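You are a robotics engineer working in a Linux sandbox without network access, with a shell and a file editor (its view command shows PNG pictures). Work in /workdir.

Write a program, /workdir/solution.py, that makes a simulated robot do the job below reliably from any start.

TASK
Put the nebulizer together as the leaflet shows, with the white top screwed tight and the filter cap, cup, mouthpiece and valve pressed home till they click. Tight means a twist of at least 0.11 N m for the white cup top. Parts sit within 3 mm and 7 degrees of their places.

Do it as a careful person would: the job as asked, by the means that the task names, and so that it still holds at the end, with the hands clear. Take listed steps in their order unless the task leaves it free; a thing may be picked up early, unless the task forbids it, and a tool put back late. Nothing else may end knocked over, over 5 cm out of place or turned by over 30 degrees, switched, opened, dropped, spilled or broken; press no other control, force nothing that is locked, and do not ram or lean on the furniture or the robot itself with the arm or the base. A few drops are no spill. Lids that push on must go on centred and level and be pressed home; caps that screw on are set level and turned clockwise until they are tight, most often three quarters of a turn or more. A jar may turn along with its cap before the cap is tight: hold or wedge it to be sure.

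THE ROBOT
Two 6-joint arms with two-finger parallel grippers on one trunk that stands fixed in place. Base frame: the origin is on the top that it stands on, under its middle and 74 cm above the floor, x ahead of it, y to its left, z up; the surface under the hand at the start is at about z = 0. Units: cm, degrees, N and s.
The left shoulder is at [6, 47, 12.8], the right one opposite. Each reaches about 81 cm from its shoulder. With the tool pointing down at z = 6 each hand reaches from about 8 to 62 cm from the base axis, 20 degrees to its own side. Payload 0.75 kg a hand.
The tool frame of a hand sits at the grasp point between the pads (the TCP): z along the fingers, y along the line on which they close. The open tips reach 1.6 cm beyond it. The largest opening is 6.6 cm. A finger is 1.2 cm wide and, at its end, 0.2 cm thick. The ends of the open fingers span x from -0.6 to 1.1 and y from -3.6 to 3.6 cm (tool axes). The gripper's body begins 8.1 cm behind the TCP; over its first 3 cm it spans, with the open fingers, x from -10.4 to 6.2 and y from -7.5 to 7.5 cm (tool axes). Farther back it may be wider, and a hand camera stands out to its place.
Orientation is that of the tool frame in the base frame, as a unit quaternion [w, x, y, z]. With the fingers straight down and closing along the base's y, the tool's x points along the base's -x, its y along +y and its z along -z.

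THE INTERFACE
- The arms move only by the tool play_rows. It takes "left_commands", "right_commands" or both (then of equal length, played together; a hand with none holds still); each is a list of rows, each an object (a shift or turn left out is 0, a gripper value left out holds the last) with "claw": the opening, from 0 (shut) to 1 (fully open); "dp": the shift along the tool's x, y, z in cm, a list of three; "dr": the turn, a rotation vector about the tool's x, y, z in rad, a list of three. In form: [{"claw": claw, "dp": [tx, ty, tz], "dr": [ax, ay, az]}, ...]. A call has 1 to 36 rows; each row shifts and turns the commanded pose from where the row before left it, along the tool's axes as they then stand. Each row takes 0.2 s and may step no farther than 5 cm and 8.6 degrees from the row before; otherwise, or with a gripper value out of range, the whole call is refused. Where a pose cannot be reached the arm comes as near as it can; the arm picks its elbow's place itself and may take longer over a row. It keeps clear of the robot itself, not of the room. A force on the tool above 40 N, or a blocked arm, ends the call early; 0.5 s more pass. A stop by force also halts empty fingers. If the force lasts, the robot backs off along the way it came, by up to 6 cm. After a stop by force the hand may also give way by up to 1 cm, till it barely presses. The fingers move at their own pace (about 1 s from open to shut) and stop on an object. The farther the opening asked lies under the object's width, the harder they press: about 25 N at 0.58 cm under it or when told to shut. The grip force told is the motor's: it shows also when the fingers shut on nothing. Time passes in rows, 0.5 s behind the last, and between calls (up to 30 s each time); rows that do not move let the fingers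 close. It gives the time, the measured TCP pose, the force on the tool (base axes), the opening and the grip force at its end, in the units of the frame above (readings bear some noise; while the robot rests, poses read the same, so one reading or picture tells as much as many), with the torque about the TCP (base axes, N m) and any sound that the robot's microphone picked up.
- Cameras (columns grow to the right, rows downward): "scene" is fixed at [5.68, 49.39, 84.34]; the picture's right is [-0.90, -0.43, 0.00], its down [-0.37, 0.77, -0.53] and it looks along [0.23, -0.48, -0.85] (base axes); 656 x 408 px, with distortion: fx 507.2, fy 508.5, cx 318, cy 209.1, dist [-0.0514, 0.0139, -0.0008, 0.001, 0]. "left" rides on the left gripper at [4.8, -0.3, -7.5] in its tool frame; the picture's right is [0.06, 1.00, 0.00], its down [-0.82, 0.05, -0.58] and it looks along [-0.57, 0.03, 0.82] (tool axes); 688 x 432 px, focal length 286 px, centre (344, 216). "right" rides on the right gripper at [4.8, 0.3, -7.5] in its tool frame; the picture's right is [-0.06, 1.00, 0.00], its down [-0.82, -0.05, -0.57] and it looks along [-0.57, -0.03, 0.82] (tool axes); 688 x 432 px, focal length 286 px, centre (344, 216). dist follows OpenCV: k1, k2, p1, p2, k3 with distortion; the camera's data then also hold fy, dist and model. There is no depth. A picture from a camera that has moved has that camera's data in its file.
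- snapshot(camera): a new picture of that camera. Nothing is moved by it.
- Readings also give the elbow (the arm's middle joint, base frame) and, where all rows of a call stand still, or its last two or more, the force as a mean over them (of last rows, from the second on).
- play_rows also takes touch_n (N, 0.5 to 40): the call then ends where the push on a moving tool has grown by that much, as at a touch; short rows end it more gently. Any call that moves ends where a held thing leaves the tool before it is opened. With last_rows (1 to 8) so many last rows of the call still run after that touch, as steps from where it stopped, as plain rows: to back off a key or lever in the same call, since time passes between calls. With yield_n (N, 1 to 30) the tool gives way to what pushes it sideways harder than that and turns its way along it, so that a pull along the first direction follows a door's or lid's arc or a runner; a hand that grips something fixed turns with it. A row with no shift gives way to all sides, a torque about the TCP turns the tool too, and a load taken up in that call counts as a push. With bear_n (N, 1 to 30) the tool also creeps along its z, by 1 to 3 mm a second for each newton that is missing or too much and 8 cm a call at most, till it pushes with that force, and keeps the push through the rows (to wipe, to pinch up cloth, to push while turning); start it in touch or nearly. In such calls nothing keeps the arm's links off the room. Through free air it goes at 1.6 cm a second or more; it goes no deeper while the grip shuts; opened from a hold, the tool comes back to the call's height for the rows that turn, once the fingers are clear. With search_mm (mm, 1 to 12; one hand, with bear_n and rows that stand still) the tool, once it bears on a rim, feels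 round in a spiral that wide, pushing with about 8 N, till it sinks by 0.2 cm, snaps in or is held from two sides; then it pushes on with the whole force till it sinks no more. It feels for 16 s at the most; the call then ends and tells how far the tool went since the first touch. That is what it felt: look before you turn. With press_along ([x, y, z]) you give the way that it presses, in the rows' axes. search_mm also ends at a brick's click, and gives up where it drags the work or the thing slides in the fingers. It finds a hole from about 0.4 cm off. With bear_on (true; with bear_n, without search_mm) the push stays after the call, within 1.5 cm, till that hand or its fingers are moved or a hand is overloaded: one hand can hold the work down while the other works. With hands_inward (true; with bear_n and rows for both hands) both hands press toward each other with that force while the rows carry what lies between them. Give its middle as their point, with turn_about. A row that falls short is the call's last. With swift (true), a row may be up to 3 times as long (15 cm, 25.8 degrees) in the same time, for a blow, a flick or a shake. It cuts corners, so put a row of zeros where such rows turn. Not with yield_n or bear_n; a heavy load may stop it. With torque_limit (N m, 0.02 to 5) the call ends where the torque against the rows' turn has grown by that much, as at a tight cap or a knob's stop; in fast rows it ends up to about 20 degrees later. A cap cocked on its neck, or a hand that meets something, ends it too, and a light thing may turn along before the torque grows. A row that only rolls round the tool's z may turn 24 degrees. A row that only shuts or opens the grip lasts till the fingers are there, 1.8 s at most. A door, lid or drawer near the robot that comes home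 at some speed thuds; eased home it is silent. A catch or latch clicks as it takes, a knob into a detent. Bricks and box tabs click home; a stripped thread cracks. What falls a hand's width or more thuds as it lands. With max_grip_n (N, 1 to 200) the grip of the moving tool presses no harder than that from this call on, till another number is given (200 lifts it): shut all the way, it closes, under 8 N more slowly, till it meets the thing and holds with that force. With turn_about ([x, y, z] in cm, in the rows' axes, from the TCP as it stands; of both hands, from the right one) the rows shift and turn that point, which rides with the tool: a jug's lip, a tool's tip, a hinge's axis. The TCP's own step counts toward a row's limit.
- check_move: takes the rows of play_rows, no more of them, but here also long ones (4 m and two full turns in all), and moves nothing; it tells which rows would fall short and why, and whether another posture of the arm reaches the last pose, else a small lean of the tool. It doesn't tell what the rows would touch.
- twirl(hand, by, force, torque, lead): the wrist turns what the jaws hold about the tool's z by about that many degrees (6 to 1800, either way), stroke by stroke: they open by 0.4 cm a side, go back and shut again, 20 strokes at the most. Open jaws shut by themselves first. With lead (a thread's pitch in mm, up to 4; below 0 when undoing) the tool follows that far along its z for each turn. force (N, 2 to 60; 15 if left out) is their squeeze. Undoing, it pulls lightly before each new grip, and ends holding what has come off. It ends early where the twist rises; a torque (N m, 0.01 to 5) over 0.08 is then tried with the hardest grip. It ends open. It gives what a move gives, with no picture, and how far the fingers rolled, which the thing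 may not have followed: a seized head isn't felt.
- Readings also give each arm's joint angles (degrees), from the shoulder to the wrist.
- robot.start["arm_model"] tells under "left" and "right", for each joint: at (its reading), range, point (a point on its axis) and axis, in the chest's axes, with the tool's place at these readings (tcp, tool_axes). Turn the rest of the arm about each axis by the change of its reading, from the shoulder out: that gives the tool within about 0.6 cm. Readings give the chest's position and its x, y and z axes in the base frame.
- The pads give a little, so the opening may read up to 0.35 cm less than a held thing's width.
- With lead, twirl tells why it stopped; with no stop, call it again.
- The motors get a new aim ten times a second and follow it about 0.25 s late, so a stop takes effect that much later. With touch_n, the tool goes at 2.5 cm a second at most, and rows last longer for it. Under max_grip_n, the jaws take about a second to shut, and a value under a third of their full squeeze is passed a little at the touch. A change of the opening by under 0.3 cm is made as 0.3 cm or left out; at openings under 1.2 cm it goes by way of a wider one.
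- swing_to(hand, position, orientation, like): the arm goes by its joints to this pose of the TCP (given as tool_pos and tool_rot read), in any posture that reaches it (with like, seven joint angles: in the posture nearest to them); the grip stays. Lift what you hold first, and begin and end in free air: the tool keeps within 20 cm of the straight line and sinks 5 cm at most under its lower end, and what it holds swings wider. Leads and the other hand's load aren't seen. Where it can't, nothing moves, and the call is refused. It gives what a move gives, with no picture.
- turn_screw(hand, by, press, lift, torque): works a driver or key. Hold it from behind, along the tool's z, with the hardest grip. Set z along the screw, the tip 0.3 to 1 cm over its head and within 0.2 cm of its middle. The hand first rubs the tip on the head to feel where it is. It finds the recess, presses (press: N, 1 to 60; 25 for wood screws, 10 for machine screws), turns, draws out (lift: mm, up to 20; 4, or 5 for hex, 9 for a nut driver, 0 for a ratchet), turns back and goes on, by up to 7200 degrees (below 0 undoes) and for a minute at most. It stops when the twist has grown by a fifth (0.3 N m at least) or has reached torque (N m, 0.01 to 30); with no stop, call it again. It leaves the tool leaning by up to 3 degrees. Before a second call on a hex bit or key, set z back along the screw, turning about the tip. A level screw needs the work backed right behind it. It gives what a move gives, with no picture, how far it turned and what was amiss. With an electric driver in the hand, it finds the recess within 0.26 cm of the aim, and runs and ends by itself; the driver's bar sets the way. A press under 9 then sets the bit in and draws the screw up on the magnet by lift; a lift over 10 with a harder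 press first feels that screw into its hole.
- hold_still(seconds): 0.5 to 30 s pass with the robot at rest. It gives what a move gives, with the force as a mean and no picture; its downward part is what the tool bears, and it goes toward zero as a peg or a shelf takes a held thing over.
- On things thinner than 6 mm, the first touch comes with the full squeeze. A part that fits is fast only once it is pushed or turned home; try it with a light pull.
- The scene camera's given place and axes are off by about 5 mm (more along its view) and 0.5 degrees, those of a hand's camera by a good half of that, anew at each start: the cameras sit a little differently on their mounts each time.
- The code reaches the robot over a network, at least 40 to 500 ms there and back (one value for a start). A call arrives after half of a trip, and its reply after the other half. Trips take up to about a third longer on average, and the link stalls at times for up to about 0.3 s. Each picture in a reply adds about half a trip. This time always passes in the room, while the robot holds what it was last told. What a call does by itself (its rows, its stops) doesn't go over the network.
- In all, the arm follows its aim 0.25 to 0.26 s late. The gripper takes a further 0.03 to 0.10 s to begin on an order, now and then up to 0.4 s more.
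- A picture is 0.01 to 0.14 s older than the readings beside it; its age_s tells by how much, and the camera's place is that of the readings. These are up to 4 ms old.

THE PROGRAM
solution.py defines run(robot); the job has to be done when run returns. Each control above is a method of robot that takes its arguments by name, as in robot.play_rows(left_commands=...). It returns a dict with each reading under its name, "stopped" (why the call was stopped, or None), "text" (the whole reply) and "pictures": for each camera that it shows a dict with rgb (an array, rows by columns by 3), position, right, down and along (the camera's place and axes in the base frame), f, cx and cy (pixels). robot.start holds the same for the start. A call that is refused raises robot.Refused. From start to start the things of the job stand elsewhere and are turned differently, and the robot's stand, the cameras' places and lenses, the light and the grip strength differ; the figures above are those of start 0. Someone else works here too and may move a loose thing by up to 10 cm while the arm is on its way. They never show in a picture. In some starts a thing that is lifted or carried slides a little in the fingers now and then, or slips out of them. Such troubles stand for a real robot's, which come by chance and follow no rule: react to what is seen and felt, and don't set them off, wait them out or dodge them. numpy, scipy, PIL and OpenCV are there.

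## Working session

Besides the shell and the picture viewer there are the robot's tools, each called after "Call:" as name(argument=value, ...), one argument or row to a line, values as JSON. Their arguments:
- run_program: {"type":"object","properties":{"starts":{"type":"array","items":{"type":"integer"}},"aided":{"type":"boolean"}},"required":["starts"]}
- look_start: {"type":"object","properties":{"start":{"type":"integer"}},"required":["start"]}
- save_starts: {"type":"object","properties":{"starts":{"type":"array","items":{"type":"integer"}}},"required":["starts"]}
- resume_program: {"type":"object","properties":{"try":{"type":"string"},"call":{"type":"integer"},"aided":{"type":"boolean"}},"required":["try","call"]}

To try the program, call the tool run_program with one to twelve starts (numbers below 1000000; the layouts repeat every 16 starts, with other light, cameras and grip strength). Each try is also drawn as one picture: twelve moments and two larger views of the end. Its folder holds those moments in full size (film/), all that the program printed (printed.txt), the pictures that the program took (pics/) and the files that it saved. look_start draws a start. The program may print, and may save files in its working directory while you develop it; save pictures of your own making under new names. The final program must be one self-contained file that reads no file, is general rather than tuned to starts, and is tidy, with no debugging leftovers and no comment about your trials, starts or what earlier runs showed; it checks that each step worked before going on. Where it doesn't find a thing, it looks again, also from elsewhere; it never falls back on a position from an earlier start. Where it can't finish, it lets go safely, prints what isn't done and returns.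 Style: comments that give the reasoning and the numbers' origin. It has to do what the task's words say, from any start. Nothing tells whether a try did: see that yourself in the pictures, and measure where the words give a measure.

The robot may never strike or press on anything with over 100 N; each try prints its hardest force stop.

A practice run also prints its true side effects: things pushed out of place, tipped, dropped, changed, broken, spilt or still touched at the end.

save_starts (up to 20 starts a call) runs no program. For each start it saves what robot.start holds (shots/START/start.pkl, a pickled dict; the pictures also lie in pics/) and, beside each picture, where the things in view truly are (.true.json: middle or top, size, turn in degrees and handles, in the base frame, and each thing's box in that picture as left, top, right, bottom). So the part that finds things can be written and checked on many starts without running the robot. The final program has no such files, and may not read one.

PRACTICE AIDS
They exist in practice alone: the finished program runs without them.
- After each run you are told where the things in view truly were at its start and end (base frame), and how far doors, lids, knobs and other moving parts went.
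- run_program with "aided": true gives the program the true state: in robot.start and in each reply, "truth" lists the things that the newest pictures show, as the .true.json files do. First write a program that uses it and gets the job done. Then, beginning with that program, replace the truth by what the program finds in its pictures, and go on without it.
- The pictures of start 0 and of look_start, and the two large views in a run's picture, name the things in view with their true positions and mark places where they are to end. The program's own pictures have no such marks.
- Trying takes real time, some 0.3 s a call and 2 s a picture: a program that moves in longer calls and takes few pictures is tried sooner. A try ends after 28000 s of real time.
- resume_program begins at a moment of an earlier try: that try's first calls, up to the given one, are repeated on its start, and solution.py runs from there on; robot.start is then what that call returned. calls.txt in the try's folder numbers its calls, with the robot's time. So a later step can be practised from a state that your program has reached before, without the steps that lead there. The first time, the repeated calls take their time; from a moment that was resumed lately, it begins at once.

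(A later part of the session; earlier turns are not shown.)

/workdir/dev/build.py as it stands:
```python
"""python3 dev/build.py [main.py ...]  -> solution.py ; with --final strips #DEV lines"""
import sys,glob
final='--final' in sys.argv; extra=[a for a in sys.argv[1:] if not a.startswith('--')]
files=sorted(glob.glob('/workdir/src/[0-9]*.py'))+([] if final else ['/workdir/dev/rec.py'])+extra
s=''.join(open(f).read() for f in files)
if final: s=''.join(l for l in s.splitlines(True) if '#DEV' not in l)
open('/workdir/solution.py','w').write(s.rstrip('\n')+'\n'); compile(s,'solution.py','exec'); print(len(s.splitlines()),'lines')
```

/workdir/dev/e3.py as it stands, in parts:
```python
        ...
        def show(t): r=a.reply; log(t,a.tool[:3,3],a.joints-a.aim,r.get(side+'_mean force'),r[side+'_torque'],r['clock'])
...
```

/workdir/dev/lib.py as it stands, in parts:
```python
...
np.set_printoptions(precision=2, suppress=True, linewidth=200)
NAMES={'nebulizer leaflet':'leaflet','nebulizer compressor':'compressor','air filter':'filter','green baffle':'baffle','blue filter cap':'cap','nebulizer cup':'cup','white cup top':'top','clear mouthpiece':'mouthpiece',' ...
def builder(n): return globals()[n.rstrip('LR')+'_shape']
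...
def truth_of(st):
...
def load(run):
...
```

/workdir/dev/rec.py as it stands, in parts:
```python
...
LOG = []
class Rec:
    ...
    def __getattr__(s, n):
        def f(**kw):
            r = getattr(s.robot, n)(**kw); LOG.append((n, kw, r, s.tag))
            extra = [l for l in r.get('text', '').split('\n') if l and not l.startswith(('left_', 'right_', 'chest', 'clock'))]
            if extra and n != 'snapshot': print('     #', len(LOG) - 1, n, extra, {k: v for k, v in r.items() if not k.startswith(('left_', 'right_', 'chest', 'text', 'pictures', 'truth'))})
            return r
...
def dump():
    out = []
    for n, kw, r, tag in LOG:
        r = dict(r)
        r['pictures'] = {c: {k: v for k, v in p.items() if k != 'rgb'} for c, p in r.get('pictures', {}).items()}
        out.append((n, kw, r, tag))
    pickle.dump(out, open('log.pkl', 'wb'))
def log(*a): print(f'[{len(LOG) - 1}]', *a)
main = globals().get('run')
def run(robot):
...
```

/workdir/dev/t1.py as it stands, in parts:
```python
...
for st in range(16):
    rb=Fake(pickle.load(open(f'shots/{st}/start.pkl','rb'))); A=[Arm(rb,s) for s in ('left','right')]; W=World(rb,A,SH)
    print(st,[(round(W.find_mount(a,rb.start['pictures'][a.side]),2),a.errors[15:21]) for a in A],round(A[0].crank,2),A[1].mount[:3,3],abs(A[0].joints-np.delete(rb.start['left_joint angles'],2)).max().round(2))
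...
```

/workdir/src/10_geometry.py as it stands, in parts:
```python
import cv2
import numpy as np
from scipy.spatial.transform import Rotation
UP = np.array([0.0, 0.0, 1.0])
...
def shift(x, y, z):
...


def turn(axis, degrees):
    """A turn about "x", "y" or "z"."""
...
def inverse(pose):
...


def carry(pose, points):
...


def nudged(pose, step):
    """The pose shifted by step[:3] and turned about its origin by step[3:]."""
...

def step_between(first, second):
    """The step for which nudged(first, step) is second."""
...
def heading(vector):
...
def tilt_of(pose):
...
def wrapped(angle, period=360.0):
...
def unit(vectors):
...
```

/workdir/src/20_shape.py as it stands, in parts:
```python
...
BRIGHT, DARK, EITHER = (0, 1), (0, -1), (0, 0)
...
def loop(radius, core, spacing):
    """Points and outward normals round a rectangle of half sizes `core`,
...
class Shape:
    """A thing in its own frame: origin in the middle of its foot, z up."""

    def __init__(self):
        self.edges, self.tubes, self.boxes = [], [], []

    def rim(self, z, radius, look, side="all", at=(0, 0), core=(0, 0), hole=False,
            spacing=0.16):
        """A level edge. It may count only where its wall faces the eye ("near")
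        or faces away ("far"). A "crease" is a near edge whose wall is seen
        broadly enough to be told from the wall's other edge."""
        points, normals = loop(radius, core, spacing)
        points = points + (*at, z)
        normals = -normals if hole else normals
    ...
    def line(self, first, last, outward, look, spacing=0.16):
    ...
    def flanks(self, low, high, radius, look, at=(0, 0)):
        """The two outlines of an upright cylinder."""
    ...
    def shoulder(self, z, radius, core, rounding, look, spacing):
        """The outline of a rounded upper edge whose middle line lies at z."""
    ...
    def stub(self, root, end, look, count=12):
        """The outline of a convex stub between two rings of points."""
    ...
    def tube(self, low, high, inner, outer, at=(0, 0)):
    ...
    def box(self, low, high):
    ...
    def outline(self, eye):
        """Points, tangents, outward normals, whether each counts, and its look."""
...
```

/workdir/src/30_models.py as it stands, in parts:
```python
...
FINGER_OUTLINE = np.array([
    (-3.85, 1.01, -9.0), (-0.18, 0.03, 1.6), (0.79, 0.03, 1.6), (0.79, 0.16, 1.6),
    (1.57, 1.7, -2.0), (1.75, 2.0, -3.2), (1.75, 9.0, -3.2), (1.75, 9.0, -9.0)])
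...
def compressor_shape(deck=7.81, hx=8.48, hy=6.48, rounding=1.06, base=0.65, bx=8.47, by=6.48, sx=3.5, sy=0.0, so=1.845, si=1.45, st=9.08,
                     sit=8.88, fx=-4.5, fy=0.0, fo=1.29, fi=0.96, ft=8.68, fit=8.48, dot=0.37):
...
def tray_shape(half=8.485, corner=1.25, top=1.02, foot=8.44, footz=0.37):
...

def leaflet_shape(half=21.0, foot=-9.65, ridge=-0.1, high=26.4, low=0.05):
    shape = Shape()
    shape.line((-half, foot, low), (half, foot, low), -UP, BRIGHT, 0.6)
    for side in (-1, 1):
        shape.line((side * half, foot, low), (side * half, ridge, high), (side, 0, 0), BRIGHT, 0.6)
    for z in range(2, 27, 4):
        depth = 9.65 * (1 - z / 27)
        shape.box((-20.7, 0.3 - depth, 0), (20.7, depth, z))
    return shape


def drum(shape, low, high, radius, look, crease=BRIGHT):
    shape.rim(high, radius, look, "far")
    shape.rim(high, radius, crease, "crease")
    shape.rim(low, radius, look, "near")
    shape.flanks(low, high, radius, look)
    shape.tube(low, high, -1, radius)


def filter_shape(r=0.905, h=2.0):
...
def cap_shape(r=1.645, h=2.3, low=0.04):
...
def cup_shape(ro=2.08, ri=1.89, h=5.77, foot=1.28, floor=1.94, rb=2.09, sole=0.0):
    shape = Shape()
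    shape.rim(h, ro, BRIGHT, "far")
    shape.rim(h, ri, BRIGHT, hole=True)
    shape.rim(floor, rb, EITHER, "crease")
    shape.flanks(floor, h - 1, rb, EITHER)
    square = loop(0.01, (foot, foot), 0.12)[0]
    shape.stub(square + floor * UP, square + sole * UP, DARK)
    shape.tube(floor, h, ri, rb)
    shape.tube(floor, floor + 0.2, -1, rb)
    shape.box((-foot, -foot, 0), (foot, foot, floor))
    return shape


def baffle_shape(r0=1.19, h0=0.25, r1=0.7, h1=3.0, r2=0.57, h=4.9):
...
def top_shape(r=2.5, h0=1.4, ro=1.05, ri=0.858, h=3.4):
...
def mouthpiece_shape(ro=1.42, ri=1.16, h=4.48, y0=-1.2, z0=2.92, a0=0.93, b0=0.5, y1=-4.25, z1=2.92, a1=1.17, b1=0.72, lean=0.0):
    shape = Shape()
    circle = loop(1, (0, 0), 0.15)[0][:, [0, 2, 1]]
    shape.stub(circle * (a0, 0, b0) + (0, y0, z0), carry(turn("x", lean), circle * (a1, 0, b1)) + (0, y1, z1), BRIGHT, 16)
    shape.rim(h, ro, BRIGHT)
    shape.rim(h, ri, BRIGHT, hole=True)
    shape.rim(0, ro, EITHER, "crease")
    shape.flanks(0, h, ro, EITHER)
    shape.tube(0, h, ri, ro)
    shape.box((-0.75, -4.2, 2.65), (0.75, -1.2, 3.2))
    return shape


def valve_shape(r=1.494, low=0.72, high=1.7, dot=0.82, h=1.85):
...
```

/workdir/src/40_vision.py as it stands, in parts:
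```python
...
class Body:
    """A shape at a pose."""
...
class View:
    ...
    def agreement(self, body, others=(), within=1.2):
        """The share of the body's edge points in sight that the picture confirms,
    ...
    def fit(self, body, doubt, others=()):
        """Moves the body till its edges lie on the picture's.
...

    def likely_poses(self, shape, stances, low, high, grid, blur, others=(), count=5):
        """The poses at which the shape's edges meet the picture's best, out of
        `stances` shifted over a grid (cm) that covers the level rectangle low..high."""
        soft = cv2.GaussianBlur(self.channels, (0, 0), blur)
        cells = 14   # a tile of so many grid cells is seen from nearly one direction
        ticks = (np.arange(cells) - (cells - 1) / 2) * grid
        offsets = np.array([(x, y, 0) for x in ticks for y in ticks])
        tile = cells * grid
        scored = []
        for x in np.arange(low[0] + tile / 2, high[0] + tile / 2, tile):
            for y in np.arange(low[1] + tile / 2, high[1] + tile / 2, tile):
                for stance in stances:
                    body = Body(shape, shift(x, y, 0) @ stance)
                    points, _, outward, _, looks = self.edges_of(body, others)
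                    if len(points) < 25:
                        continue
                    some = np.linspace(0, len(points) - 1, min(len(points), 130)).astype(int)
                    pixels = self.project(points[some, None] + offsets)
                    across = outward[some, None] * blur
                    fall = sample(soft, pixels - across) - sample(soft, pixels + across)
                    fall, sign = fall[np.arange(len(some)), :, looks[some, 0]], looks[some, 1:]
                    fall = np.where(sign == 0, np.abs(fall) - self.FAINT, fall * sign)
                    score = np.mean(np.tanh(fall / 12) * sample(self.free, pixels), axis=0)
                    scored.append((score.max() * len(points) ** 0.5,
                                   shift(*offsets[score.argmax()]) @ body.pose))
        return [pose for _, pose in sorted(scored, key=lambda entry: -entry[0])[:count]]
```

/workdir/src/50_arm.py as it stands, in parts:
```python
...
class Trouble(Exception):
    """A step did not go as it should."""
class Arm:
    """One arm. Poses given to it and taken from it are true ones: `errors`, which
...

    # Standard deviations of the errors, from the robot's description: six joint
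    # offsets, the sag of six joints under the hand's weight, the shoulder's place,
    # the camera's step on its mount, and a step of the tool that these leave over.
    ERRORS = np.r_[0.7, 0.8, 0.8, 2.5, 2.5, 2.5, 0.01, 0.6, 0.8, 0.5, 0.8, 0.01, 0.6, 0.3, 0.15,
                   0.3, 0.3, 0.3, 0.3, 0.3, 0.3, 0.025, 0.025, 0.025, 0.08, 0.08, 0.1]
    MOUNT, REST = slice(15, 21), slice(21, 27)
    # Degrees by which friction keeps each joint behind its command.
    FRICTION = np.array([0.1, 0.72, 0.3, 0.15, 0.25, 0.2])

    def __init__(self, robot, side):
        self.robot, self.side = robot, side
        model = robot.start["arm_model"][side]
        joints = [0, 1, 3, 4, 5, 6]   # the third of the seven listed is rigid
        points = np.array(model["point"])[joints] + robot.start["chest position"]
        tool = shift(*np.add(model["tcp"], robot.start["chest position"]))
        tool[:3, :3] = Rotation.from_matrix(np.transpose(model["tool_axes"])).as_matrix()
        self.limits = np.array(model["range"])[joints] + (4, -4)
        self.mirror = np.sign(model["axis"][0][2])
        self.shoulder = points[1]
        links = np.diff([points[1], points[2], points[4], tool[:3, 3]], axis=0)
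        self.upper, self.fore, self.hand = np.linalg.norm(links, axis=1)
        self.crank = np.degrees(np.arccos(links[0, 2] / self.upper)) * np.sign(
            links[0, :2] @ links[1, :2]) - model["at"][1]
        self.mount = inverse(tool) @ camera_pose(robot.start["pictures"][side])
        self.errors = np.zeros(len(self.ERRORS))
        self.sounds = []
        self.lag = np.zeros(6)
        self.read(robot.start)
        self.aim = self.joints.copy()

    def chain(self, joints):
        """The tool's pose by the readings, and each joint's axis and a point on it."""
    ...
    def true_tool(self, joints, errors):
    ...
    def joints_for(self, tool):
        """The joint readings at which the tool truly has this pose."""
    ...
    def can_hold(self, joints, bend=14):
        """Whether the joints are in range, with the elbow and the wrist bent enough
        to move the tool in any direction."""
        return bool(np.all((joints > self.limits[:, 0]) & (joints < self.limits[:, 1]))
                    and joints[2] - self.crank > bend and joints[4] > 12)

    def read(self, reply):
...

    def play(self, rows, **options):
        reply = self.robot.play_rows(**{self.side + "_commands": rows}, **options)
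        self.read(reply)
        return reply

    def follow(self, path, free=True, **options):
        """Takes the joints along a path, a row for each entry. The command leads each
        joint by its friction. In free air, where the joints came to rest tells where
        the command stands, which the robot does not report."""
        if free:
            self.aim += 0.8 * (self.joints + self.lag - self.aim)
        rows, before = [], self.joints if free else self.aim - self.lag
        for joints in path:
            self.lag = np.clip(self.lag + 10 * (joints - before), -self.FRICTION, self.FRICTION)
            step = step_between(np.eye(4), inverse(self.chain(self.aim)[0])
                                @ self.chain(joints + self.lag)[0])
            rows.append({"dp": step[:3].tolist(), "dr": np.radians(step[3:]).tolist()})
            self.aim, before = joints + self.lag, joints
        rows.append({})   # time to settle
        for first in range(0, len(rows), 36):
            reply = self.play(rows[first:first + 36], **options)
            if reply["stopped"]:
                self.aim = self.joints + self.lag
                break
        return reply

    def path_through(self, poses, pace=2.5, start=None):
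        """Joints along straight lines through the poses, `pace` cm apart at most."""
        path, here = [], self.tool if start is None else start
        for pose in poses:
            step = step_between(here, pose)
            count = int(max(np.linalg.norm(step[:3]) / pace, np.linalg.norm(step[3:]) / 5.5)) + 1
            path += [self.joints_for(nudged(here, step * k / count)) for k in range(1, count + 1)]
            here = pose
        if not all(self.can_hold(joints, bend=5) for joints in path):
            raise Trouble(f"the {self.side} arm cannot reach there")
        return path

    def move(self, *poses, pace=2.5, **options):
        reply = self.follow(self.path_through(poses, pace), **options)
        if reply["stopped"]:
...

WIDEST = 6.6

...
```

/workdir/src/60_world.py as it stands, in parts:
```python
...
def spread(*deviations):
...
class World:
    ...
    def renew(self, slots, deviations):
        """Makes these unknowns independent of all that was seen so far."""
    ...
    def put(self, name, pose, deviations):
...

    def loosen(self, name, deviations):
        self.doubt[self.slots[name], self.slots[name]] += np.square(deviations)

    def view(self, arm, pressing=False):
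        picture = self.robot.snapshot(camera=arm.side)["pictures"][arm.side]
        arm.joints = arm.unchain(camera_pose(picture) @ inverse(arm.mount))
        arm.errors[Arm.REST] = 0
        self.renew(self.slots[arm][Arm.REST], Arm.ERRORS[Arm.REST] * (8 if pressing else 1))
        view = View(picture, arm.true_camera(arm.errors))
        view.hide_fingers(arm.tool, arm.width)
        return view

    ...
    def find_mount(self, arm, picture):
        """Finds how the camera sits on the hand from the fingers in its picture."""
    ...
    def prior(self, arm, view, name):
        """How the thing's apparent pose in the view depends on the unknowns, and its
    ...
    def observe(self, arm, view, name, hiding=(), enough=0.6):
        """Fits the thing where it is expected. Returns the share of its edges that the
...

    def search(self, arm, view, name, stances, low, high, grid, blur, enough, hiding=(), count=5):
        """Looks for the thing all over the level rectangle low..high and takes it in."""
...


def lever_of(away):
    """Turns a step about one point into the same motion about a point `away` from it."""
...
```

```bash
cd /workdir && python3 - <<'E'
s=open('src/30_models.py').read()
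a=s.index('def leaflet_shape'); b=s.index('def drum(')
s=s[:a]+'''def leaflet_shape():
    shape = Shape()
    shape.line((-21, -9.62, 0.45), (21, -9.62, 0.45), -UP, BRIGHT, 0.6)
    for side in (-1, 1):
        shape.line((side * 21, -9.62, 0.45), (side * 21, 5.3, 26.4), (side, 0, 0), BRIGHT, 0.6)
    for z in range(2, 27, 4):   # the sheet leans back by 30 degrees
        shape.box((-20.8, -9.6 + 0.575 * z, 0), (20.8, 9.6, z))
    return shape


'''+s[b:]
s=s.replace('''    square = loop(0.01, (foot, foot), 0.12)[0]
    shape.stub(square + floor * UP, square + sole * UP, DARK)
''','''    square = loop(0.01, (foot, foot), 0.12)[0]
    shape.stub(square + floor * UP, square + sole * UP, DARK)
    shape.period = 90
''')
a=s.index('    circle = loop(1'); b=s.index('    shape.rim(h, ro, BRIGHT)\n    shape.rim(h, ri, BRIGHT, hole=True)\n    shape.rim(0, ro')
sp=s[a:b]; s=s[:a]+s[b:]
s=s.replace('''    shape.flanks(0, h, ro, EITHER)
    shape.tube(0, h, ri, ro)
''','''    shape.flanks(0, h, ro, EITHER)
'''+sp+'''    shape.period = 360
    shape.tube(0, h, ri, ro)
''')
open('src/30_models.py','w').write(s)

s=open('src/20_shape.py').read()
s=s.replace('''    """A thing in its own frame: origin in the middle of its foot, z up."""

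    def __init__(self):
        self.edges, self.tubes, self.boxes = [], [], []
''','''    """A thing in its own frame: origin in the middle of its foot, z up. A part that is
    round but for its last edge has a period: the turn after which that edge repeats."""

    def __init__(self):
        self.edges, self.tubes, self.boxes = [], [], []
        self.period = None

    def with_edges(self, edges):
        shape = Shape()
        shape.edges, shape.tubes, shape.boxes = edges, self.tubes, self.boxes
        return shape
''')
s=s.rstrip('\n')+'''

    def distance(self, points):
        """How far the nearest of the points is from the solids; tubes count as full."""
        gaps = [np.maximum(low - points, points - high) for low, high in self.boxes]
        gaps += [np.c_[np.linalg.norm(points[:, :2] - at, axis=1) - outer,
                       np.maximum(low - points[:, 2], points[:, 2] - high)]
                 for low, high, _, outer, at in self.tubes]
        return min((np.linalg.norm(np.maximum(gap, 0), axis=1).min() for gap in gaps), default=99.0)


'''
open('src/20_shape.py','w').write(s)

s=open('src/40_vision.py').read()
s=s.replace('''    def likely_poses(''','''    def spin(self, body, others=()):
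        """Turns a part about its axis till its one unround edge fits best."""
        detail = body.shape.with_edges(body.shape.edges[-1:])
        angles = np.arange(0, body.shape.period, 3)
        shares = np.array([self.agreement(Body(detail, body.pose @ turn("z", angle)), others)[0]
                           for angle in angles])
        shares = (np.roll(shares, 1) + 2 * shares + np.roll(shares, -1)) / 4
        body.pose = body.pose @ turn("z", angles[shares.argmax()])
        return shares.max()

    def likely_poses(''')
open('src/40_vision.py','w').write(s)

s=open('src/60_world.py').read()
a=s.index('    def loosen('); b=s.index('    def view(')
s=s[:a]+'''    def put_on(self, name, base, pose, deviations):
        """Like put, for a thing whose pose is known only with respect to its base."""
        self.put(name, pose, np.zeros(6))
        lever = lever_of(pose[:3, 3] - self.things[base].pose[:3, 3])
        self.doubt[self.slots[name], :] = lever @ self.doubt[self.slots[base], :]
        self.doubt[:, self.slots[name]] = self.doubt[:, self.slots[base]] @ lever.T
        self.loosen([name], deviations)

    def loosen(self, names, deviations):
        """Allows for these things having been moved as one, about the first."""
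        slopes = np.zeros((len(self.doubt), 6))
        for name in names:
            slopes[self.slots[name]] = lever_of(
                self.things[name].pose[:3, 3] - self.things[names[0]].pose[:3, 3])
        self.doubt += slopes @ spread(*deviations) @ slopes.T

    def clearance(self, points, skip=()):
        return min((thing.shape.distance(carry(inverse(thing.pose), points))
                    for name, thing in self.things.items() if name not in skip), default=99.0)

'''+s[b:]
a=s.index('    def search('); b=s.index('def lever_of')
s=s[:a]+'''    def search(self, arm, view, name, stances, low, high, grid, blur, enough, hiding=()):
        """Looks for the thing all over the level rectangle low..high and takes it in."""
        self.things.pop(name, None)
        others = [*self.things.values(), *hiding]
        shape, fits = self.shapes[name], []
        plain = shape.with_edges(shape.edges[:-1]) if shape.period else shape
        loose = (max(grid, 0.3), max(grid, 0.3), 0.25 if grid < 0.5 else 0.03, 0.05, 0.05, 6)
        for start in view.likely_poses(plain, stances, low, high, grid, blur, others, 8):
            self.put(name, start, loose)
            doubt = self.prior(arm, view, name)[1]
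            seen = Body(plain, start)
            view.fit(seen, doubt, others)
            if shape.period:
                seen.shape = shape
                view.spin(seen, others)
                start = start @ turn("z", heading((inverse(start) @ seen.pose)[:, 0]))
                view.fit(seen, doubt, others)
            share, found = view.agreement(seen, others)
            # A thing that is partly hidden could be mistaken for much else.
            possible = shape.outline(carry(inverse(seen.pose), view.pose[:3, 3]))[3].sum()
            fits.append((min(share, 1.6 * found / possible), start))
        self.things.pop(name, None)
        share, start = max(fits, key=lambda fit: fit[0], default=(0, None))
        log('   search', name, round(share, 2), None if start is None else start[:3, 3])  #DEV
        if share >= enough:
            self.put(name, start, loose)
            self.observe(arm, view, name, hiding, enough)
        return share >= enough


'''+s[b:]
open('src/60_world.py','w').write(s)
E
grep -n "range" -A0 /dev/null; python3 - <<'E'
import pickle
s=pickle.load(open('/workdir/shots/0/start.pkl','rb')); print(s['arm_model']['left']['range'], list(s))
E
```

```text
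[[-175.0, 175.0], [-104.0, 70.0], [0.0, 0.0], [2.0, 178.0], [-175.0, 175.0], [-105.0, 126.0], [-175.0, 175.0]] ['stopped', 'text', 'clock', 'left_tool_pos', 'left_tool_rot', 'left_force', 'left_torque', 'left_width', 'left_gripper_force', 'left_joint angles', 'left_elbow', 'right_tool_pos', 'right_tool_rot', 'right_force', 'right_torque', 'right_width', 'right_gripper_force', 'right_joint angles', 'right_elbow', 'chest position', 'chest axes', 'pictures', 'arm_model']
```

```bash
cd /workdir && python3 - <<'E'
s=open('src/50_arm.py').read()
s=s.replace('''    FRICTION = np.array([0.1, 0.72, 0.3, 0.15, 0.25, 0.2])
''','''    FRICTION = np.array([0.1, 0.8, 0.35, 0.15, 0.25, 0.2])
    STIFFNESS = np.array([43, 180, 227, 10, 55, 10])   # N m per rad
''')
s=s.replace("        self.sounds = []\n","        self.heard = \"\"\n        self.load = None   # the Body in the fingers, in the tool's frame\n")
a=s.index('    def play(self'); b=s.index('WIDEST = 6.6')
s=s[:a]+'''    def play(self, rows, **options):
        reply = self.robot.play_rows(**{self.side + "_commands": rows}, **options)
        self.read(reply)
        self.heard += reply["text"]
        return reply

    def send(self, aims, rest=1, **options):
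        """Moves the command through these joint angles, a row for each."""
        rows = []
        for aim in aims:
            step = step_between(np.eye(4), inverse(self.chain(self.aim)[0]) @ self.chain(aim)[0])
            rows.append({"dp": step[:3].tolist(), "dr": np.radians(step[3:]).tolist()})
            self.aim = aim
        rows += [{}] * rest
        for first in range(0, len(rows), 36):
            reply = self.play(rows[first:first + 36], **options)
            if reply["stopped"]:   # the robot then takes the measured pose as its command
                self.aim, self.lag = self.joints, np.zeros(6)
                break
        return reply["stopped"]

    def follow(self, path, free=True, **options):
        """Takes the joints along a path. The command leads each joint by its friction.
        In free air, where the joints came to rest tells where the command stands,
        which the robot does not report."""
        if free:
            self.aim = self.aim + 0.6 * (self.joints + self.lag - self.aim)
        aims, before = [], self.joints
        for joints in path:
            self.lag = np.clip(self.lag + 6 * (joints - before), -self.FRICTION, self.FRICTION)
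            aims.append(joints + self.lag)
            before = joints
        return self.send(aims, **options)

    def line(self, first, last, pace):
        """Joints along the straight line between two poses, `pace` cm apart at most."""
        step = step_between(first, last)
        count = int(max(np.linalg.norm(step[:3]) / pace, np.linalg.norm(step[3:]) / 5)) + 1
        path = [self.joints_for(nudged(first, step * k / count)) for k in range(1, count + 1)]
        if not self.can_hold(path[-1], bend=3):
            raise Trouble(f"the {self.side} arm cannot reach far enough")
        return path

    def move(self, pose, pace=1.0, free=True):
        if self.follow(self.line(self.tool, pose, pace), free):
            raise Trouble(f"the {self.side} hand met something")

    def raised(self, pose, height):
        """The pose at that height or above, drawn in as far as the arm's length asks."""
        pose = shift(0, 0, max(height - pose[2, 3], 0)) @ pose
        inward = shift(*unit((self.shoulder - pose[:3, 3]) * (1, 1, 0)))
        for _ in range(20):
            if self.joints_for(pose)[2] - self.crank > 10:
                break
            pose = inward @ pose
        return pose

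    def travel(self, pose, height):
        """Rises, swings over joint by joint, which keeps each in its range, and sinks."""
        first, last = self.raised(self.tool, height), self.raised(pose, height)
        start, end = self.joints_for(first), self.joints_for(last)
        stations = [self.tool, first]
        for joints in np.linspace(start, end, int(np.abs(end - start).max() / 15) + 2)[1:]:
            stations.append(self.raised(self.true_tool(joints, self.errors), height))
        stations.append(pose)
        path = [joints for here, there in zip(stations, stations[1:])
                for joints in self.line(here, there, 2.2)]
        if self.follow(path):
            raise Trouble(f"the {self.side} arm met something on its way")

    def push(self, newtons):
        """Bears down harder by about that much. Each joint is wound up by just its share,
        since a command that merely lies lower would push along the fingers instead.
        Returns the upward force that the motors then show."""
        tool, axes, points = self.chain(self.joints)
        torques = -np.cross(axes, carry(tool, PINCH) - points)[:, 2] * newtons / 100
        more = np.degrees(torques / self.STIFFNESS)
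        if self.send([self.aim + more / 2, self.aim + more], rest=3):
            return 40.0
        return self.reply[self.side + "_mean force"][2]

    def relax(self):
        """Brings the command back to where the joints are."""
        self.lag = np.zeros(6)
        self.send(np.linspace(self.aim, self.joints, 4)[1:])

    def jaws(self, width, **options):
        self.play([{"claw": float(np.clip(width / WIDEST, 0, 1))}, {}], **options)


PINCH = np.array([0.25, 0.0, 1.5])   # where the fingertips hold a thing, in the tool's frame
'''+s[b:]
s=s.replace("and joints[2] - self.crank > bend and joints[4] > 12)","and min(joints[2] - self.crank, joints[4]) > bend)")
open('src/50_arm.py','w').write(s)
s=open('src/10_geometry.py').read()
s=s.replace("import cv2\n","import copy\nfrom collections import namedtuple\n\nimport cv2\n")
open('src/10_geometry.py','w').write(s)
E
cat > src/35_parts.py <<'E'
# base, seat: what the part goes on, and its place there.   entry: how far it sinks in.
# pinch, width, grip: the height and width at which it is held, and how hard (N).
# enough: the share of its edges that a picture must confirm.
Part = namedtuple("Part", "shape base seat entry height pinch width grip clicks enough")

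PARTS = {   # in the leaflet's order
    "filter": Part(filter_shape(), "compressor", (-4.5, 0, 7.8), 0.9, 2.0, 1.45, 1.8, 10, False, 0.7),
    "cap": Part(cap_shape(), "compressor", (-4.5, 0, 7.8), 2.0, 2.45, 1.2, 3.3, 25, True, 0.7),
    "cup": Part(cup_shape(), "compressor", (3.5, 0, 7.8), 1.3, 5.8, 4.0, 4.2, 25, True, 0.55),
    "baffle": Part(baffle_shape(), "cup", (0, 0, 2.2), 3.6, 5.0, 4.2, 1.2, 15, False, 0.6),
    "top": Part(top_shape(), "cup", (0, 0, 4.6), 2.6, 3.4, 0.75, 5.0, 20, False, 0.7),
    "mouthpiece": Part(mouthpiece_shape(), "top", (0, 0, 1.4), 2.0, 4.5, 2.8, 2.85, 25, True, 0.6),
    "valve": Part(valve_shape(), "mouthpiece", (0, 0, 3.8), 0.7, 1.85, 1.2, 3.0, 25, True, 0.7),
}

FURNITURE = {"compressor": compressor_shape(), "leaflet": leaflet_shape(),
             "left tray": tray_shape(), "right tray": tray_shape()}


E
cat > src/70_plan.py <<'E'
# --------------------------------------------------------------------------
# Choosing how to hold the hand.
# --------------------------------------------------------------------------

def lattice(xs, ys, zs):
    return np.array([(x, y, z) for x in xs for y in ys for z in zs], float)


# Points on the gripper's body and the wrist, from the robot's description.
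PALM = np.r_[lattice(np.linspace(-10.4, 6.2, 8), np.linspace(-7.5, 7.5, 7), (-8.1, -11.5)),
             lattice((-4, 0, 4), (-4, 0, 4), (-15, -19, -23))]
# Points on one finger, with its pad at y = 0.
FINGER = np.concatenate([np.linspace(FINGER_OUTLINE[first], last, 6) for first, last in (
    (1, (-3.5, 2.0, -8.1)), (2, (1.75, 0.5, -3.2)), (3, (2.5, 4.0, -8.1)))])


def hand_at(point, yaw, pitch):
    """The tool's pose with the fingertips at the point, the camera looking along `yaw`,
    and the fingers leaning that way from straight down by `pitch`."""
    return shift(*point) @ turn("z", yaw) @ turn("y", 180 - pitch) @ shift(*-PINCH)


def upright(pose):
    return shift(*pose[:3, 3]) @ turn("z", heading(pose[:, 0]))


def awkwardness(world, arm, tool, width, rise=0.0, skip=()):
    """A cost for holding the tool there and lifting it by `rise`; infinite if the arm
    can't, or if the hand would touch anything (the fingers: anything but `skip`)."""
    high = shift(0, 0, rise) @ tool
    if np.linalg.norm(carry(high, (0, 0, -arm.hand)) - arm.shoulder) > arm.upper + arm.fore + 2:
        return np.inf
    palm = carry(tool, PALM)
    # The robot's trunk stands on the origin, and the trays' pegs are 2 cm high.
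    room = min(world.clearance(palm), np.hypot(*palm[:, :2].T).min() - 7, palm[:, 2].min() - 2)
    fingers = np.concatenate([(FINGER + (0, width / 2, 0)) * (1, side, 1) for side in (1, -1)])
    gap = world.clearance(carry(tool, fingers), skip)
    if room < 0.8 or gap < 0.35:
        return np.inf
    postures = np.array([arm.joints_for(tool), arm.joints_for(high)])
    if not all(arm.can_hold(joints) for joints in postures) or np.ptp(postures, axis=0).max() > 60:
        return np.inf
    elbow, wrist = postures[:, 2].min() - arm.crank, postures[:, 4].min()
    return (2 / room ** 2 + 0.3 / gap ** 2 + (20 / elbow) ** 2 + (15 / wrist) ** 2
            + np.sum((postures[0, [3, 4, 5]] / (100, 150, 150)) ** 4))


def best_grasp(world, name, source, places):
    """The cheapest way to take the part from `source` to one of `places`:
    cost, arm, the tool's pose in the part's frame, and the place, turned as need be."""
    part, options = PARTS[name], [(np.inf, None, None, None)]
    width = min(part.width + 1.6, WIDEST)
    yaws = np.arange(0, 360, 10)
    if name == "mouthpiece":   # the spout has to pass between the fingers
        yaws = yaws[np.abs(wrapped(yaws, 180)) <= 20]
    turns = yaws[None, :] - yaws[:, None]
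    barred = np.where(turns % (part.shape.period or 10), np.inf, 0)
    for pitch in (0, 10, -10, 20, -20, 28, 36, 44):
        leaning = (pitch / 22) ** 2
        if leaning > min(option[0] for option in options):
            break
        grasps = [hand_at((0, 0, part.pinch), yaw, pitch) for yaw in yaws]
        for arm in world.arms:
            taking = np.array([awkwardness(world, arm, source @ grasp, width, 3, [name])
                               for grasp in grasps])
            if taking.min() == np.inf:
                continue
            for place in places:
                giving = np.array([awkwardness(world, arm, place @ grasp, width, part.entry + 1,
                                               [name, part.base, "filter"]) for grasp in grasps])
                costs = leaning + taking[:, None] + giving + barred
                take, give = np.unravel_index(costs.argmin(), costs.shape)
                options.append((costs.min(), arm, grasps[take], place @ turn("z", turns[take, give])))
    return min(options, key=lambda option: option[0])


E
cat > dev/p1.py <<'E'
from lib import *
import time
class Fake:
    def __init__(s,start): s.start=start
for st in range(16):
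    rb=Fake(pickle.load(open(f'shots/{st}/start.pkl','rb'))); A=[Arm(rb,s) for s in ('left','right')]; W=World(rb,A,{**FURNITURE,**{n:p.shape for n,p in PARTS.items()}})
    for n,T in truth_of(st).items():
        if n in W.shapes: W.put(n,T,np.ones(6))
    out=[]; t0=time.time()
    for n,p in PARTS.items():
        place=W.things[p.base].pose@shift(*p.seat)
        if n=='mouthpiece': place[:3,:3]=W.things['compressor'].pose[:3,:3]
        c,a,g,pl=best_grasp(W,n,W.things[n].pose,[place])
        out.append(f'{n[:4]} {c:4.1f}'+(f' {a.side[0]} p{180-tilt_of(g):2.0f}' if a else ' -----'))
        W.things[n].pose=place
    print(f'{st:2}',' | '.join(out),round(time.time()-t0))
E
python3 dev/p1.py
```

```text
 0 filt  0.4 l p 0 | cap  0.5 l p 0 | cup  0.5 l p 0 | baff  1.6 l p20 | top  1.7 r p20 | mout  4.5 r p36 | valv  2.3 r p20 5
 1 filt  0.5 l p 0 | cap  0.6 l p 0 | cup  0.4 l p 0 | baff  2.5 l p28 | top  2.9 r p28 | mout  4.4 r p36 | valv  3.8 r p36 5
 2 filt  3.4 l p28 | cap  1.6 r p20 | cup  1.4 l p20 | baff  0.7 r p10 | top  0.8 r p10 | mout  1.2 r p 0 | valv  0.8 r p10 5
 3 filt  0.5 l p 0 | cap  0.5 l p 0 | cup  0.8 l p10 | baff  1.0 r p10 | top  1.1 r p10 | mout  1.1 r p10 | valv  1.1 r p10 5
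 4 filt  0.6 l p 0 | cap  0.6 l p 0 | cup  0.5 l p 0 | baff  0.8 r p10 | top  0.9 r p10 | mout  1.3 r p 0 | valv  0.9 r p10 4
 5 filt  0.8 l p10 | cap  0.8 l p10 | cup  0.5 l p 0 | baff  0.7 r p10 | top  0.7 r p 0 | mout  1.1 r p10 | valv  0.8 r p10 5
 6 filt  1.6 l p20 | cap  1.6 l p20 | cup  0.8 l p10 | baff  0.5 r p 0 | top  0.7 r p 0 | mout  0.7 r p 0 | valv  0.6 r p 0 4
 7 filt  0.5 l p 0 | cap  0.5 l p 0 | cup  0.5 l p 0 | baff  0.8 r p10 | top  0.8 r p 0 | mout  1.0 r p 0 | valv  0.9 r p10 5
 8 filt  1.0 l p10 | cap  1.0 l p10 | cup  0.7 l p10 | baff  1.4 r p20 | top  1.6 r p20 | mout  1.8 r p20 | valv  1.6 r p20 5
 9 filt  0.4 l p 0 | cap  0.5 l p 0 | cup  0.7 l p 0 | baff  1.6 l p20 | top  2.5 r p28 | mout  2.7 r p28 | valv  2.7 r p28 5
10 filt  0.5 l p 0 | cap  0.5 l p 0 | cup  0.6 l p 0 | baff  1.6 r p20 | top  1.7 r p20 | mout  3.7 r p28 | valv  2.0 r p20 4
11 filt  0.4 l p 0 | cap  0.5 l p 0 | cup  0.5 l p 0 | baff  1.0 r p10 | top  1.0 r p10 | mout  2.0 r p20 | valv  1.3 r p10 5
12 filt  0.8 l p10 | cap  0.8 l p10 | cup  0.8 l p10 | baff  1.4 r p20 | top  1.5 r p10 | mout  1.9 r p20 | valv  1.6 r p20 4
13 filt  0.9 l p10 | cap  0.9 l p10 | cup  0.6 l p 0 | baff  1.4 r p20 | top  1.5 r p10 | mout  2.6 r p20 | valv  1.6 r p20 4
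14 filt  0.8 l p10 | cap  0.8 l p10 | cup  0.4 l p 0 | baff  2.2 l p28 | top  2.6 r p28 | mout  inf ----- | valv  3.5 r p28 5
15 filt  1.5 l p20 | cap  1.5 l p20 | cup  3.0 l p28 | baff  0.6 r p 0 | top  0.6 r p 0 | mout  0.7 r p 0 | valv  0.8 r p10 4
```

```bash
cd /workdir && cat > src/80_job.py <<'E'
# --------------------------------------------------------------------------
# The job.
# --------------------------------------------------------------------------

class Job:
    def __init__(self, robot):
        self.arms = [Arm(robot, "left"), Arm(robot, "right")]
        self.world = World(robot, self.arms,
                           {**FURNITURE, **{name: part.shape for name, part in PARTS.items()}})
        self.things = self.world.things
        self.assembly = ["compressor"]
        self.parked = set()
        for arm in self.arms:
            self.world.find_mount(arm, robot.start["pictures"][arm.side])

    # ---- Getting about ----

    def safe_height(self, arm):
        tops = [self.things[name].pose[2, 3] + PARTS[name].height
                for name in PARTS if name in self.things]
        return max([10, *tops]) + 4.5 + (PARTS[arm.load.name].pinch if arm.load else 0)

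    def park(self, arm):
        if arm not in self.parked:
            arm.travel(hand_at((26, arm.shoulder[1], 22), 0, 0), self.safe_height(arm))
            self.parked.add(arm)

    def go(self, arm, pose):
        for other in self.arms:
            if other is not arm:
                self.park(other)
        self.parked.discard(arm)
        arm.travel(pose, self.safe_height(arm))

    # ---- Looking ----

    def look(self, arm):
        """Takes a picture and checks all that should be in it."""
        view = self.world.view(arm)
        view.held = [Body(arm.load.shape, arm.tool @ arm.load.pose)] if arm.load else []
        view.confirms = {}
        shares = {}  #DEV
        for name in list(self.things):
            if name != "leaflet":
                enough = PARTS[name].enough if name in PARTS else 0.55
                share = self.world.observe(arm, view, name, view.held, enough)
                if share is not None:
                    view.confirms[name] = share >= enough
                    shares[name[:5]] = f'{share:.2f}/{self.world.chi:.0f}'  #DEV
        log('   look', arm.side, ' '.join(f'{k}={v}' for k, v in shares.items())); keep(self, arm, view)  #DEV
        return view

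    def search(self, arm, view, name, middle, half):
        low, high = np.subtract(middle[:2], half), np.add(middle[:2], half)
        if name in PARTS:
            return self.world.search(arm, view, name, [shift(0, 0, 0.3)], low, high, 0.15, 1.5,
                                     PARTS[name].enough, view.held)
        yaws = {"compressor": range(0, 360, 10), "leaflet": range(-120, -59, 6)}.get(name, range(0, 90, 10))
        return self.world.search(arm, view, name, [turn("z", yaw) for yaw in yaws], low, high,
                                 0.8, 4, 0.6, view.held)

    def viewpoint(self, arm, point, back, up, aside=0):
        """A pose from which the camera sees the point between the fingers."""
        outward = heading(point - arm.shoulder)
        options = []
        for yaw in outward + np.arange(-90, 91, 15):
            for pitch in (-10, 0, 12, 25, 38):
                tips = carry(shift(*point) @ turn("z", yaw), (-back, 0, up))
                pose = hand_at(tips, yaw, pitch)
                options.append((awkwardness(self.world, arm, pose, arm.width) + (pitch / 30) ** 2
                                + ((yaw - outward - aside) / 30) ** 2, pose))
        return min(options, key=lambda option: option[0])

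    def survey(self):
        for arm in self.arms[::-1]:
            side = np.sign(arm.shoulder[1])
            tray = arm.side + " tray"
            for x, y, aside in ((24, 26, 0), (26, 12, 0), (20, 10, 20), (30, 6, -10), (18, 2, 35)):
                self.go(arm, hand_at((x, side * y, 24), heading((x - 6, side * (y - 47))) + side * aside, -10))
                view = self.look(arm)
                for name, middle, half in ((tray, (30, side * 25), 18), ("compressor", (31, 0), 17), ("leaflet", (57, 0), (11, 28))):
                    if name not in self.things or view.confirms.get(name) is False:
                        self.search(arm, view, name, middle, half)
                if tray in self.things and view.confirms.get("compressor"):
                    break
            if tray not in self.things:
                raise Trouble(f"the {tray} was not found")
            middle = self.things[tray].pose[:3, 3]
            names = list(PARTS)[:3] if side > 0 else list(PARTS)[3:]
            for back, aside in ((-3, 0), (1, 40), (-6, -40), (3, 0)):
                self.go(arm, self.viewpoint(arm, middle, back, 13, aside)[1])
                view = self.look(arm)
                for name in names:
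                    if name not in self.things or view.confirms.get(name) is False:
                        self.search(arm, view, name, middle, 8)
                if all(name in self.things for name in names):
                    break
        missing = [name for name in ("compressor", *PARTS) if name not in self.things]
        if missing:
            raise Trouble("not found: " + ", ".join(missing))

    def nearest_arm(self, point):
        return min(self.arms, key=lambda arm: np.linalg.norm(point - arm.shoulder))

    def study_cup(self):
        point = self.things["cup"].pose[:3, 3]
        arm = self.nearest_arm(point)
        for aside in (-22, 22):
            self.go(arm, self.viewpoint(arm, point, 7.5, 4.5, aside)[1])
            view = self.look(arm)
            log('   spin', view.spin(self.things["cup"]), heading(self.things["cup"].pose[:, 0]) % 90)
            self.world.renew(self.world.slots["cup"][5:], [3])
            self.world.observe(arm, view, "cup", (), 0.5)
            report(self, 'cup')  #DEV

    def track(self, arm, view, deviations=(0.06, 0.03, 0.06, 0.7, 1.5, 0.7)):
        """Finds how the held part sits in the fingers."""
        local = copy.copy(view)
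        local.pose = inverse(arm.tool) @ view.pose
        lever = lever_of(arm.load.pose[:3, 3] - PINCH)
        seen = Body(arm.load.shape, arm.load.pose)
        local.fit(seen, lever @ spread(*deviations) @ lever.T)
        share = local.agreement(seen)[0]
        log('   track', round(share, 2), step_between(arm.load.pose, seen.pose), 'w', arm.width, arm.reply[arm.side + '_gripper_force'])  #DEV
        if share > 0.5:
            arm.load.pose = seen.pose
        keep(self, arm, view)  #DEV

    # ---- Handling ----

    def pick(self, arm, name, grasp):
        part = PARTS[name]

        def above(height):
            return shift(0, 0, height) @ upright(self.things[name].pose) @ grasp
        head = part.height - part.pinch
        self.go(arm, above(head + 2.5))
        arm.jaws(min(part.width + 2, WIDEST))
        for height in (head + 0.8, 0.5, 0, None):
            if not self.look(arm).confirms.get(name):
                raise Trouble(f"the {name} is not where it was")
            if height is not None:
                arm.move(above(height), pace=0.8)
                log('   miss', step_between(above(height), arm.tool))  #DEV
        report(self, name)  #DEV
        arm.jaws(0, max_grip_n=part.grip)
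        log('   shut', arm.width, arm.reply[arm.side + '_gripper_force'])  #DEV
        arm.load = Body(part.shape, inverse(arm.tool) @ self.things.pop(name).pose)
        arm.load.name = name
        arm.load.pose[1, 3] -= carry(arm.load.pose, (0, 0, part.pinch))[1]

    def lift(self, arm):
        arm.move(shift(0, 0, 3) @ arm.tool, pace=0.6, free=False)
        self.track(arm, self.look(arm), (0.1, 0.04, 0.1, 1.2, 3, 2))

    def place(self, arm, name, seat):
        part = PARTS[name]

        def above(height, aside=0):
            pose = shift(0, 0, height) @ self.things[part.base].pose @ seat @ inverse(arm.load.pose)
            return pose @ shift(0, aside, 0)
        self.go(arm, arm.raised(above(part.entry + 2.5, 4.5), 0))
        self.track(arm, self.look(arm))
        arm.move(arm.raised(above(part.entry + 2.5, -4.5), 0))
        self.track(arm, self.look(arm))
        report(self, part.base)  #DEV
        for height in (1.6, 0.9, 0.35):
            arm.move(above(part.entry + height), pace=0.8)
            self.track(arm, self.look(arm))
            log('   miss', step_between(above(part.entry + height), arm.tool))  #DEV
        for height in np.linspace(part.entry - 0.35, 0, int(part.entry / 0.7) + 1):
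            arm.move(above(height), pace=0.25, free=False)
            log('   in', round(height, 2), step_between(above(height), arm.tool), arm.reply[arm.side + '_force'])  #DEV
            self.look(arm)
        arm.heard = ""
        for _ in range(10):
            force = arm.push(4)
            log('   push', step_between(above(0), arm.tool), arm.reply.get(arm.side + '_mean force'))  #DEV
            if "click" in arm.heard or force > (32 if part.clicks else 9):
                break
        arm.relax()
        self.track(arm, self.look(arm))

    def release(self, arm):
        name = arm.load.name
        part = PARTS[name]
        self.world.loosen(self.assembly, (0.1, 0.1, 0, 0, 0, 0.5))
        self.world.put_on(name, part.base, arm.tool @ arm.load.pose, (0.15, 0.15, 0.25, 2, 2, 4))
        arm.jaws(min(part.width + 1.6, WIDEST))
        arm.load = None
        self.look(arm)
        arm.move(arm.raised(shift(0, 0, part.height - part.pinch + 1.5) @ arm.tool, 0), pace=0.8, free=False)
        self.look(arm)
        report(self, name)  #DEV

    def screw(self):
        part = PARTS["top"]
        place = upright(self.things["top"].pose)
        arm = self.nearest_arm(place[:3, 3])
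        outward = heading(place[:3, 3] - arm.shoulder) - heading(place[:, 0])
        for pitch in (0, 8, 15, 22):
            if all(awkwardness(self.world, arm, place @ hand_at((0, 0, part.pinch), outward + a, pitch), WIDEST, 4, ["top", "cup"]) < 9 for a in (-60, 0, 60)):
                break
        log('screw', arm.side, pitch)
        base = heading(place[:, 0]) + outward
        for stroke in range(5):
            self.pick(arm, "top", hand_at((0, 0, part.pinch), base + 60 - heading(self.things["top"].pose[:, 0]), pitch))
            arm.jaws(0, max_grip_n=10)
            start = arm.tool @ arm.load.pose
            grasp = inverse(arm.load.pose)
            done = False
            for k in range(1, 9):
                stopped = arm.follow(arm.line(arm.tool, start @ shift(0, 0, -0.05 - 0.012 * k) @ turn("z", -15 * k) @ grasp, 1), free=False, rest=2)
                log('   turn', stroke, k, arm.reply[arm.side + '_torque'], arm.reply[arm.side + '_force'], step_between(start @ turn("z", -15 * k) @ grasp, arm.tool), arm.width)
                if stopped or arm.reply[arm.side + '_torque'][2] > 0.25:
                    done = True
                    break
            arm.relax()
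            self.release(arm)
            if done:
                break

    def fit(self, name):
        part = PARTS[name]
        log('== fit', name)  #DEV
        if name == "cup":
            self.study_cup()
        place = self.things[part.base].pose @ shift(*part.seat)
        place[:3, :3] = self.things["compressor"].pose[:3, :3]
        cost, arm, grasp, place = best_grasp(self.world, name, upright(self.things[name].pose), [place])
        if arm is None:
            raise Trouble(f"no hand can bring the {name} to its place")
        log('   plan', round(cost, 2), arm.side, round(180 - tilt_of(grasp)))  #DEV
        seat = inverse(self.things[part.base].pose) @ place
        self.pick(arm, name, grasp)
        self.lift(arm)
        self.place(arm, name, seat)
        self.release(arm)
        if name == "top":
            self.screw()
        self.assembly.append(name)


def run(robot):
    job = Job(robot)
    job.survey()
    for name in job.things: report(job, name)  #DEV
    for name in PARTS:
        job.fit(name)
    for arm in job.arms:
        job.park(arm)
E
python3 - <<'E'
s=open('/workdir/dev/rec.py').read()
s=s.replace("""if l and not l.startswith(('left_', 'right_', 'chest', 'clock'))]""","""if l and not l.startswith(('left_', 'right_', 'chest', 'clock', 'left joints', 'right joints', 'stops so far'))]""")
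s=s.replace("""n, extra, {k: v for k, v in r.items() if not k.startswith(('left_', 'right_', 'chest', 'text', 'pictures', 'truth'))})""","n, extra)")
s=s.replace("    pickle.dump(out, open('log.pkl', 'wb'))\n","    pickle.dump(out, open('log.pkl', 'wb')); pickle.dump(KEPT, open('kept.pkl', 'wb'))\n")
s=s.replace("main = globals()","""KEPT = {}
def keep(job, arm, view):
    KEPT[max(i for i, e in enumerate(LOG) if e[0] == 'snapshot')] = dict(side=arm.side, pose=view.pose.copy(), tool=arm.tool, width=arm.width, things={n: b.pose.copy() for n, b in job.things.items()}, load=arm.load and (arm.load.name, arm.load.pose.copy()), errors=arm.errors.copy())
TRUE_NAMES = {'nebulizer leaflet': 'leaflet', 'nebulizer compressor': 'compressor', 'air filter': 'filter', 'green baffle': 'baffle', 'blue filter cap': 'cap', 'nebulizer cup': 'cup', 'white cup top': 'top', 'clear mouthpiece': 'mouthpiece', 'orange valve': 'valve', 'gray peg tray': 'right tray', 'small gray tray': 'left tray'}
def report(job, name):
    P = job.things[name].pose; t = None
    for e in LOG:
        for x in e[2].get('truth') or []:
            if TRUE_NAMES.get(x['name']) == name: t = x
    rel = inverse(job.things['compressor'].pose) @ P
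    log('   EST', name, P[:3, 3], 'yaw %.1f tilt %.1f' % (heading(P[:, 0]), tilt_of(P)), 'rel', rel[:3, 3], '' if t is None else ('TRUE', {k: v for k, v in t.items() if k not in ('name', 'box', 'size', 'boxes')}))
main = globals()""")
open('/workdir/dev/rec.py','w').write(s)
E
python3 dev/build.py
```

```text
1300 lines
```

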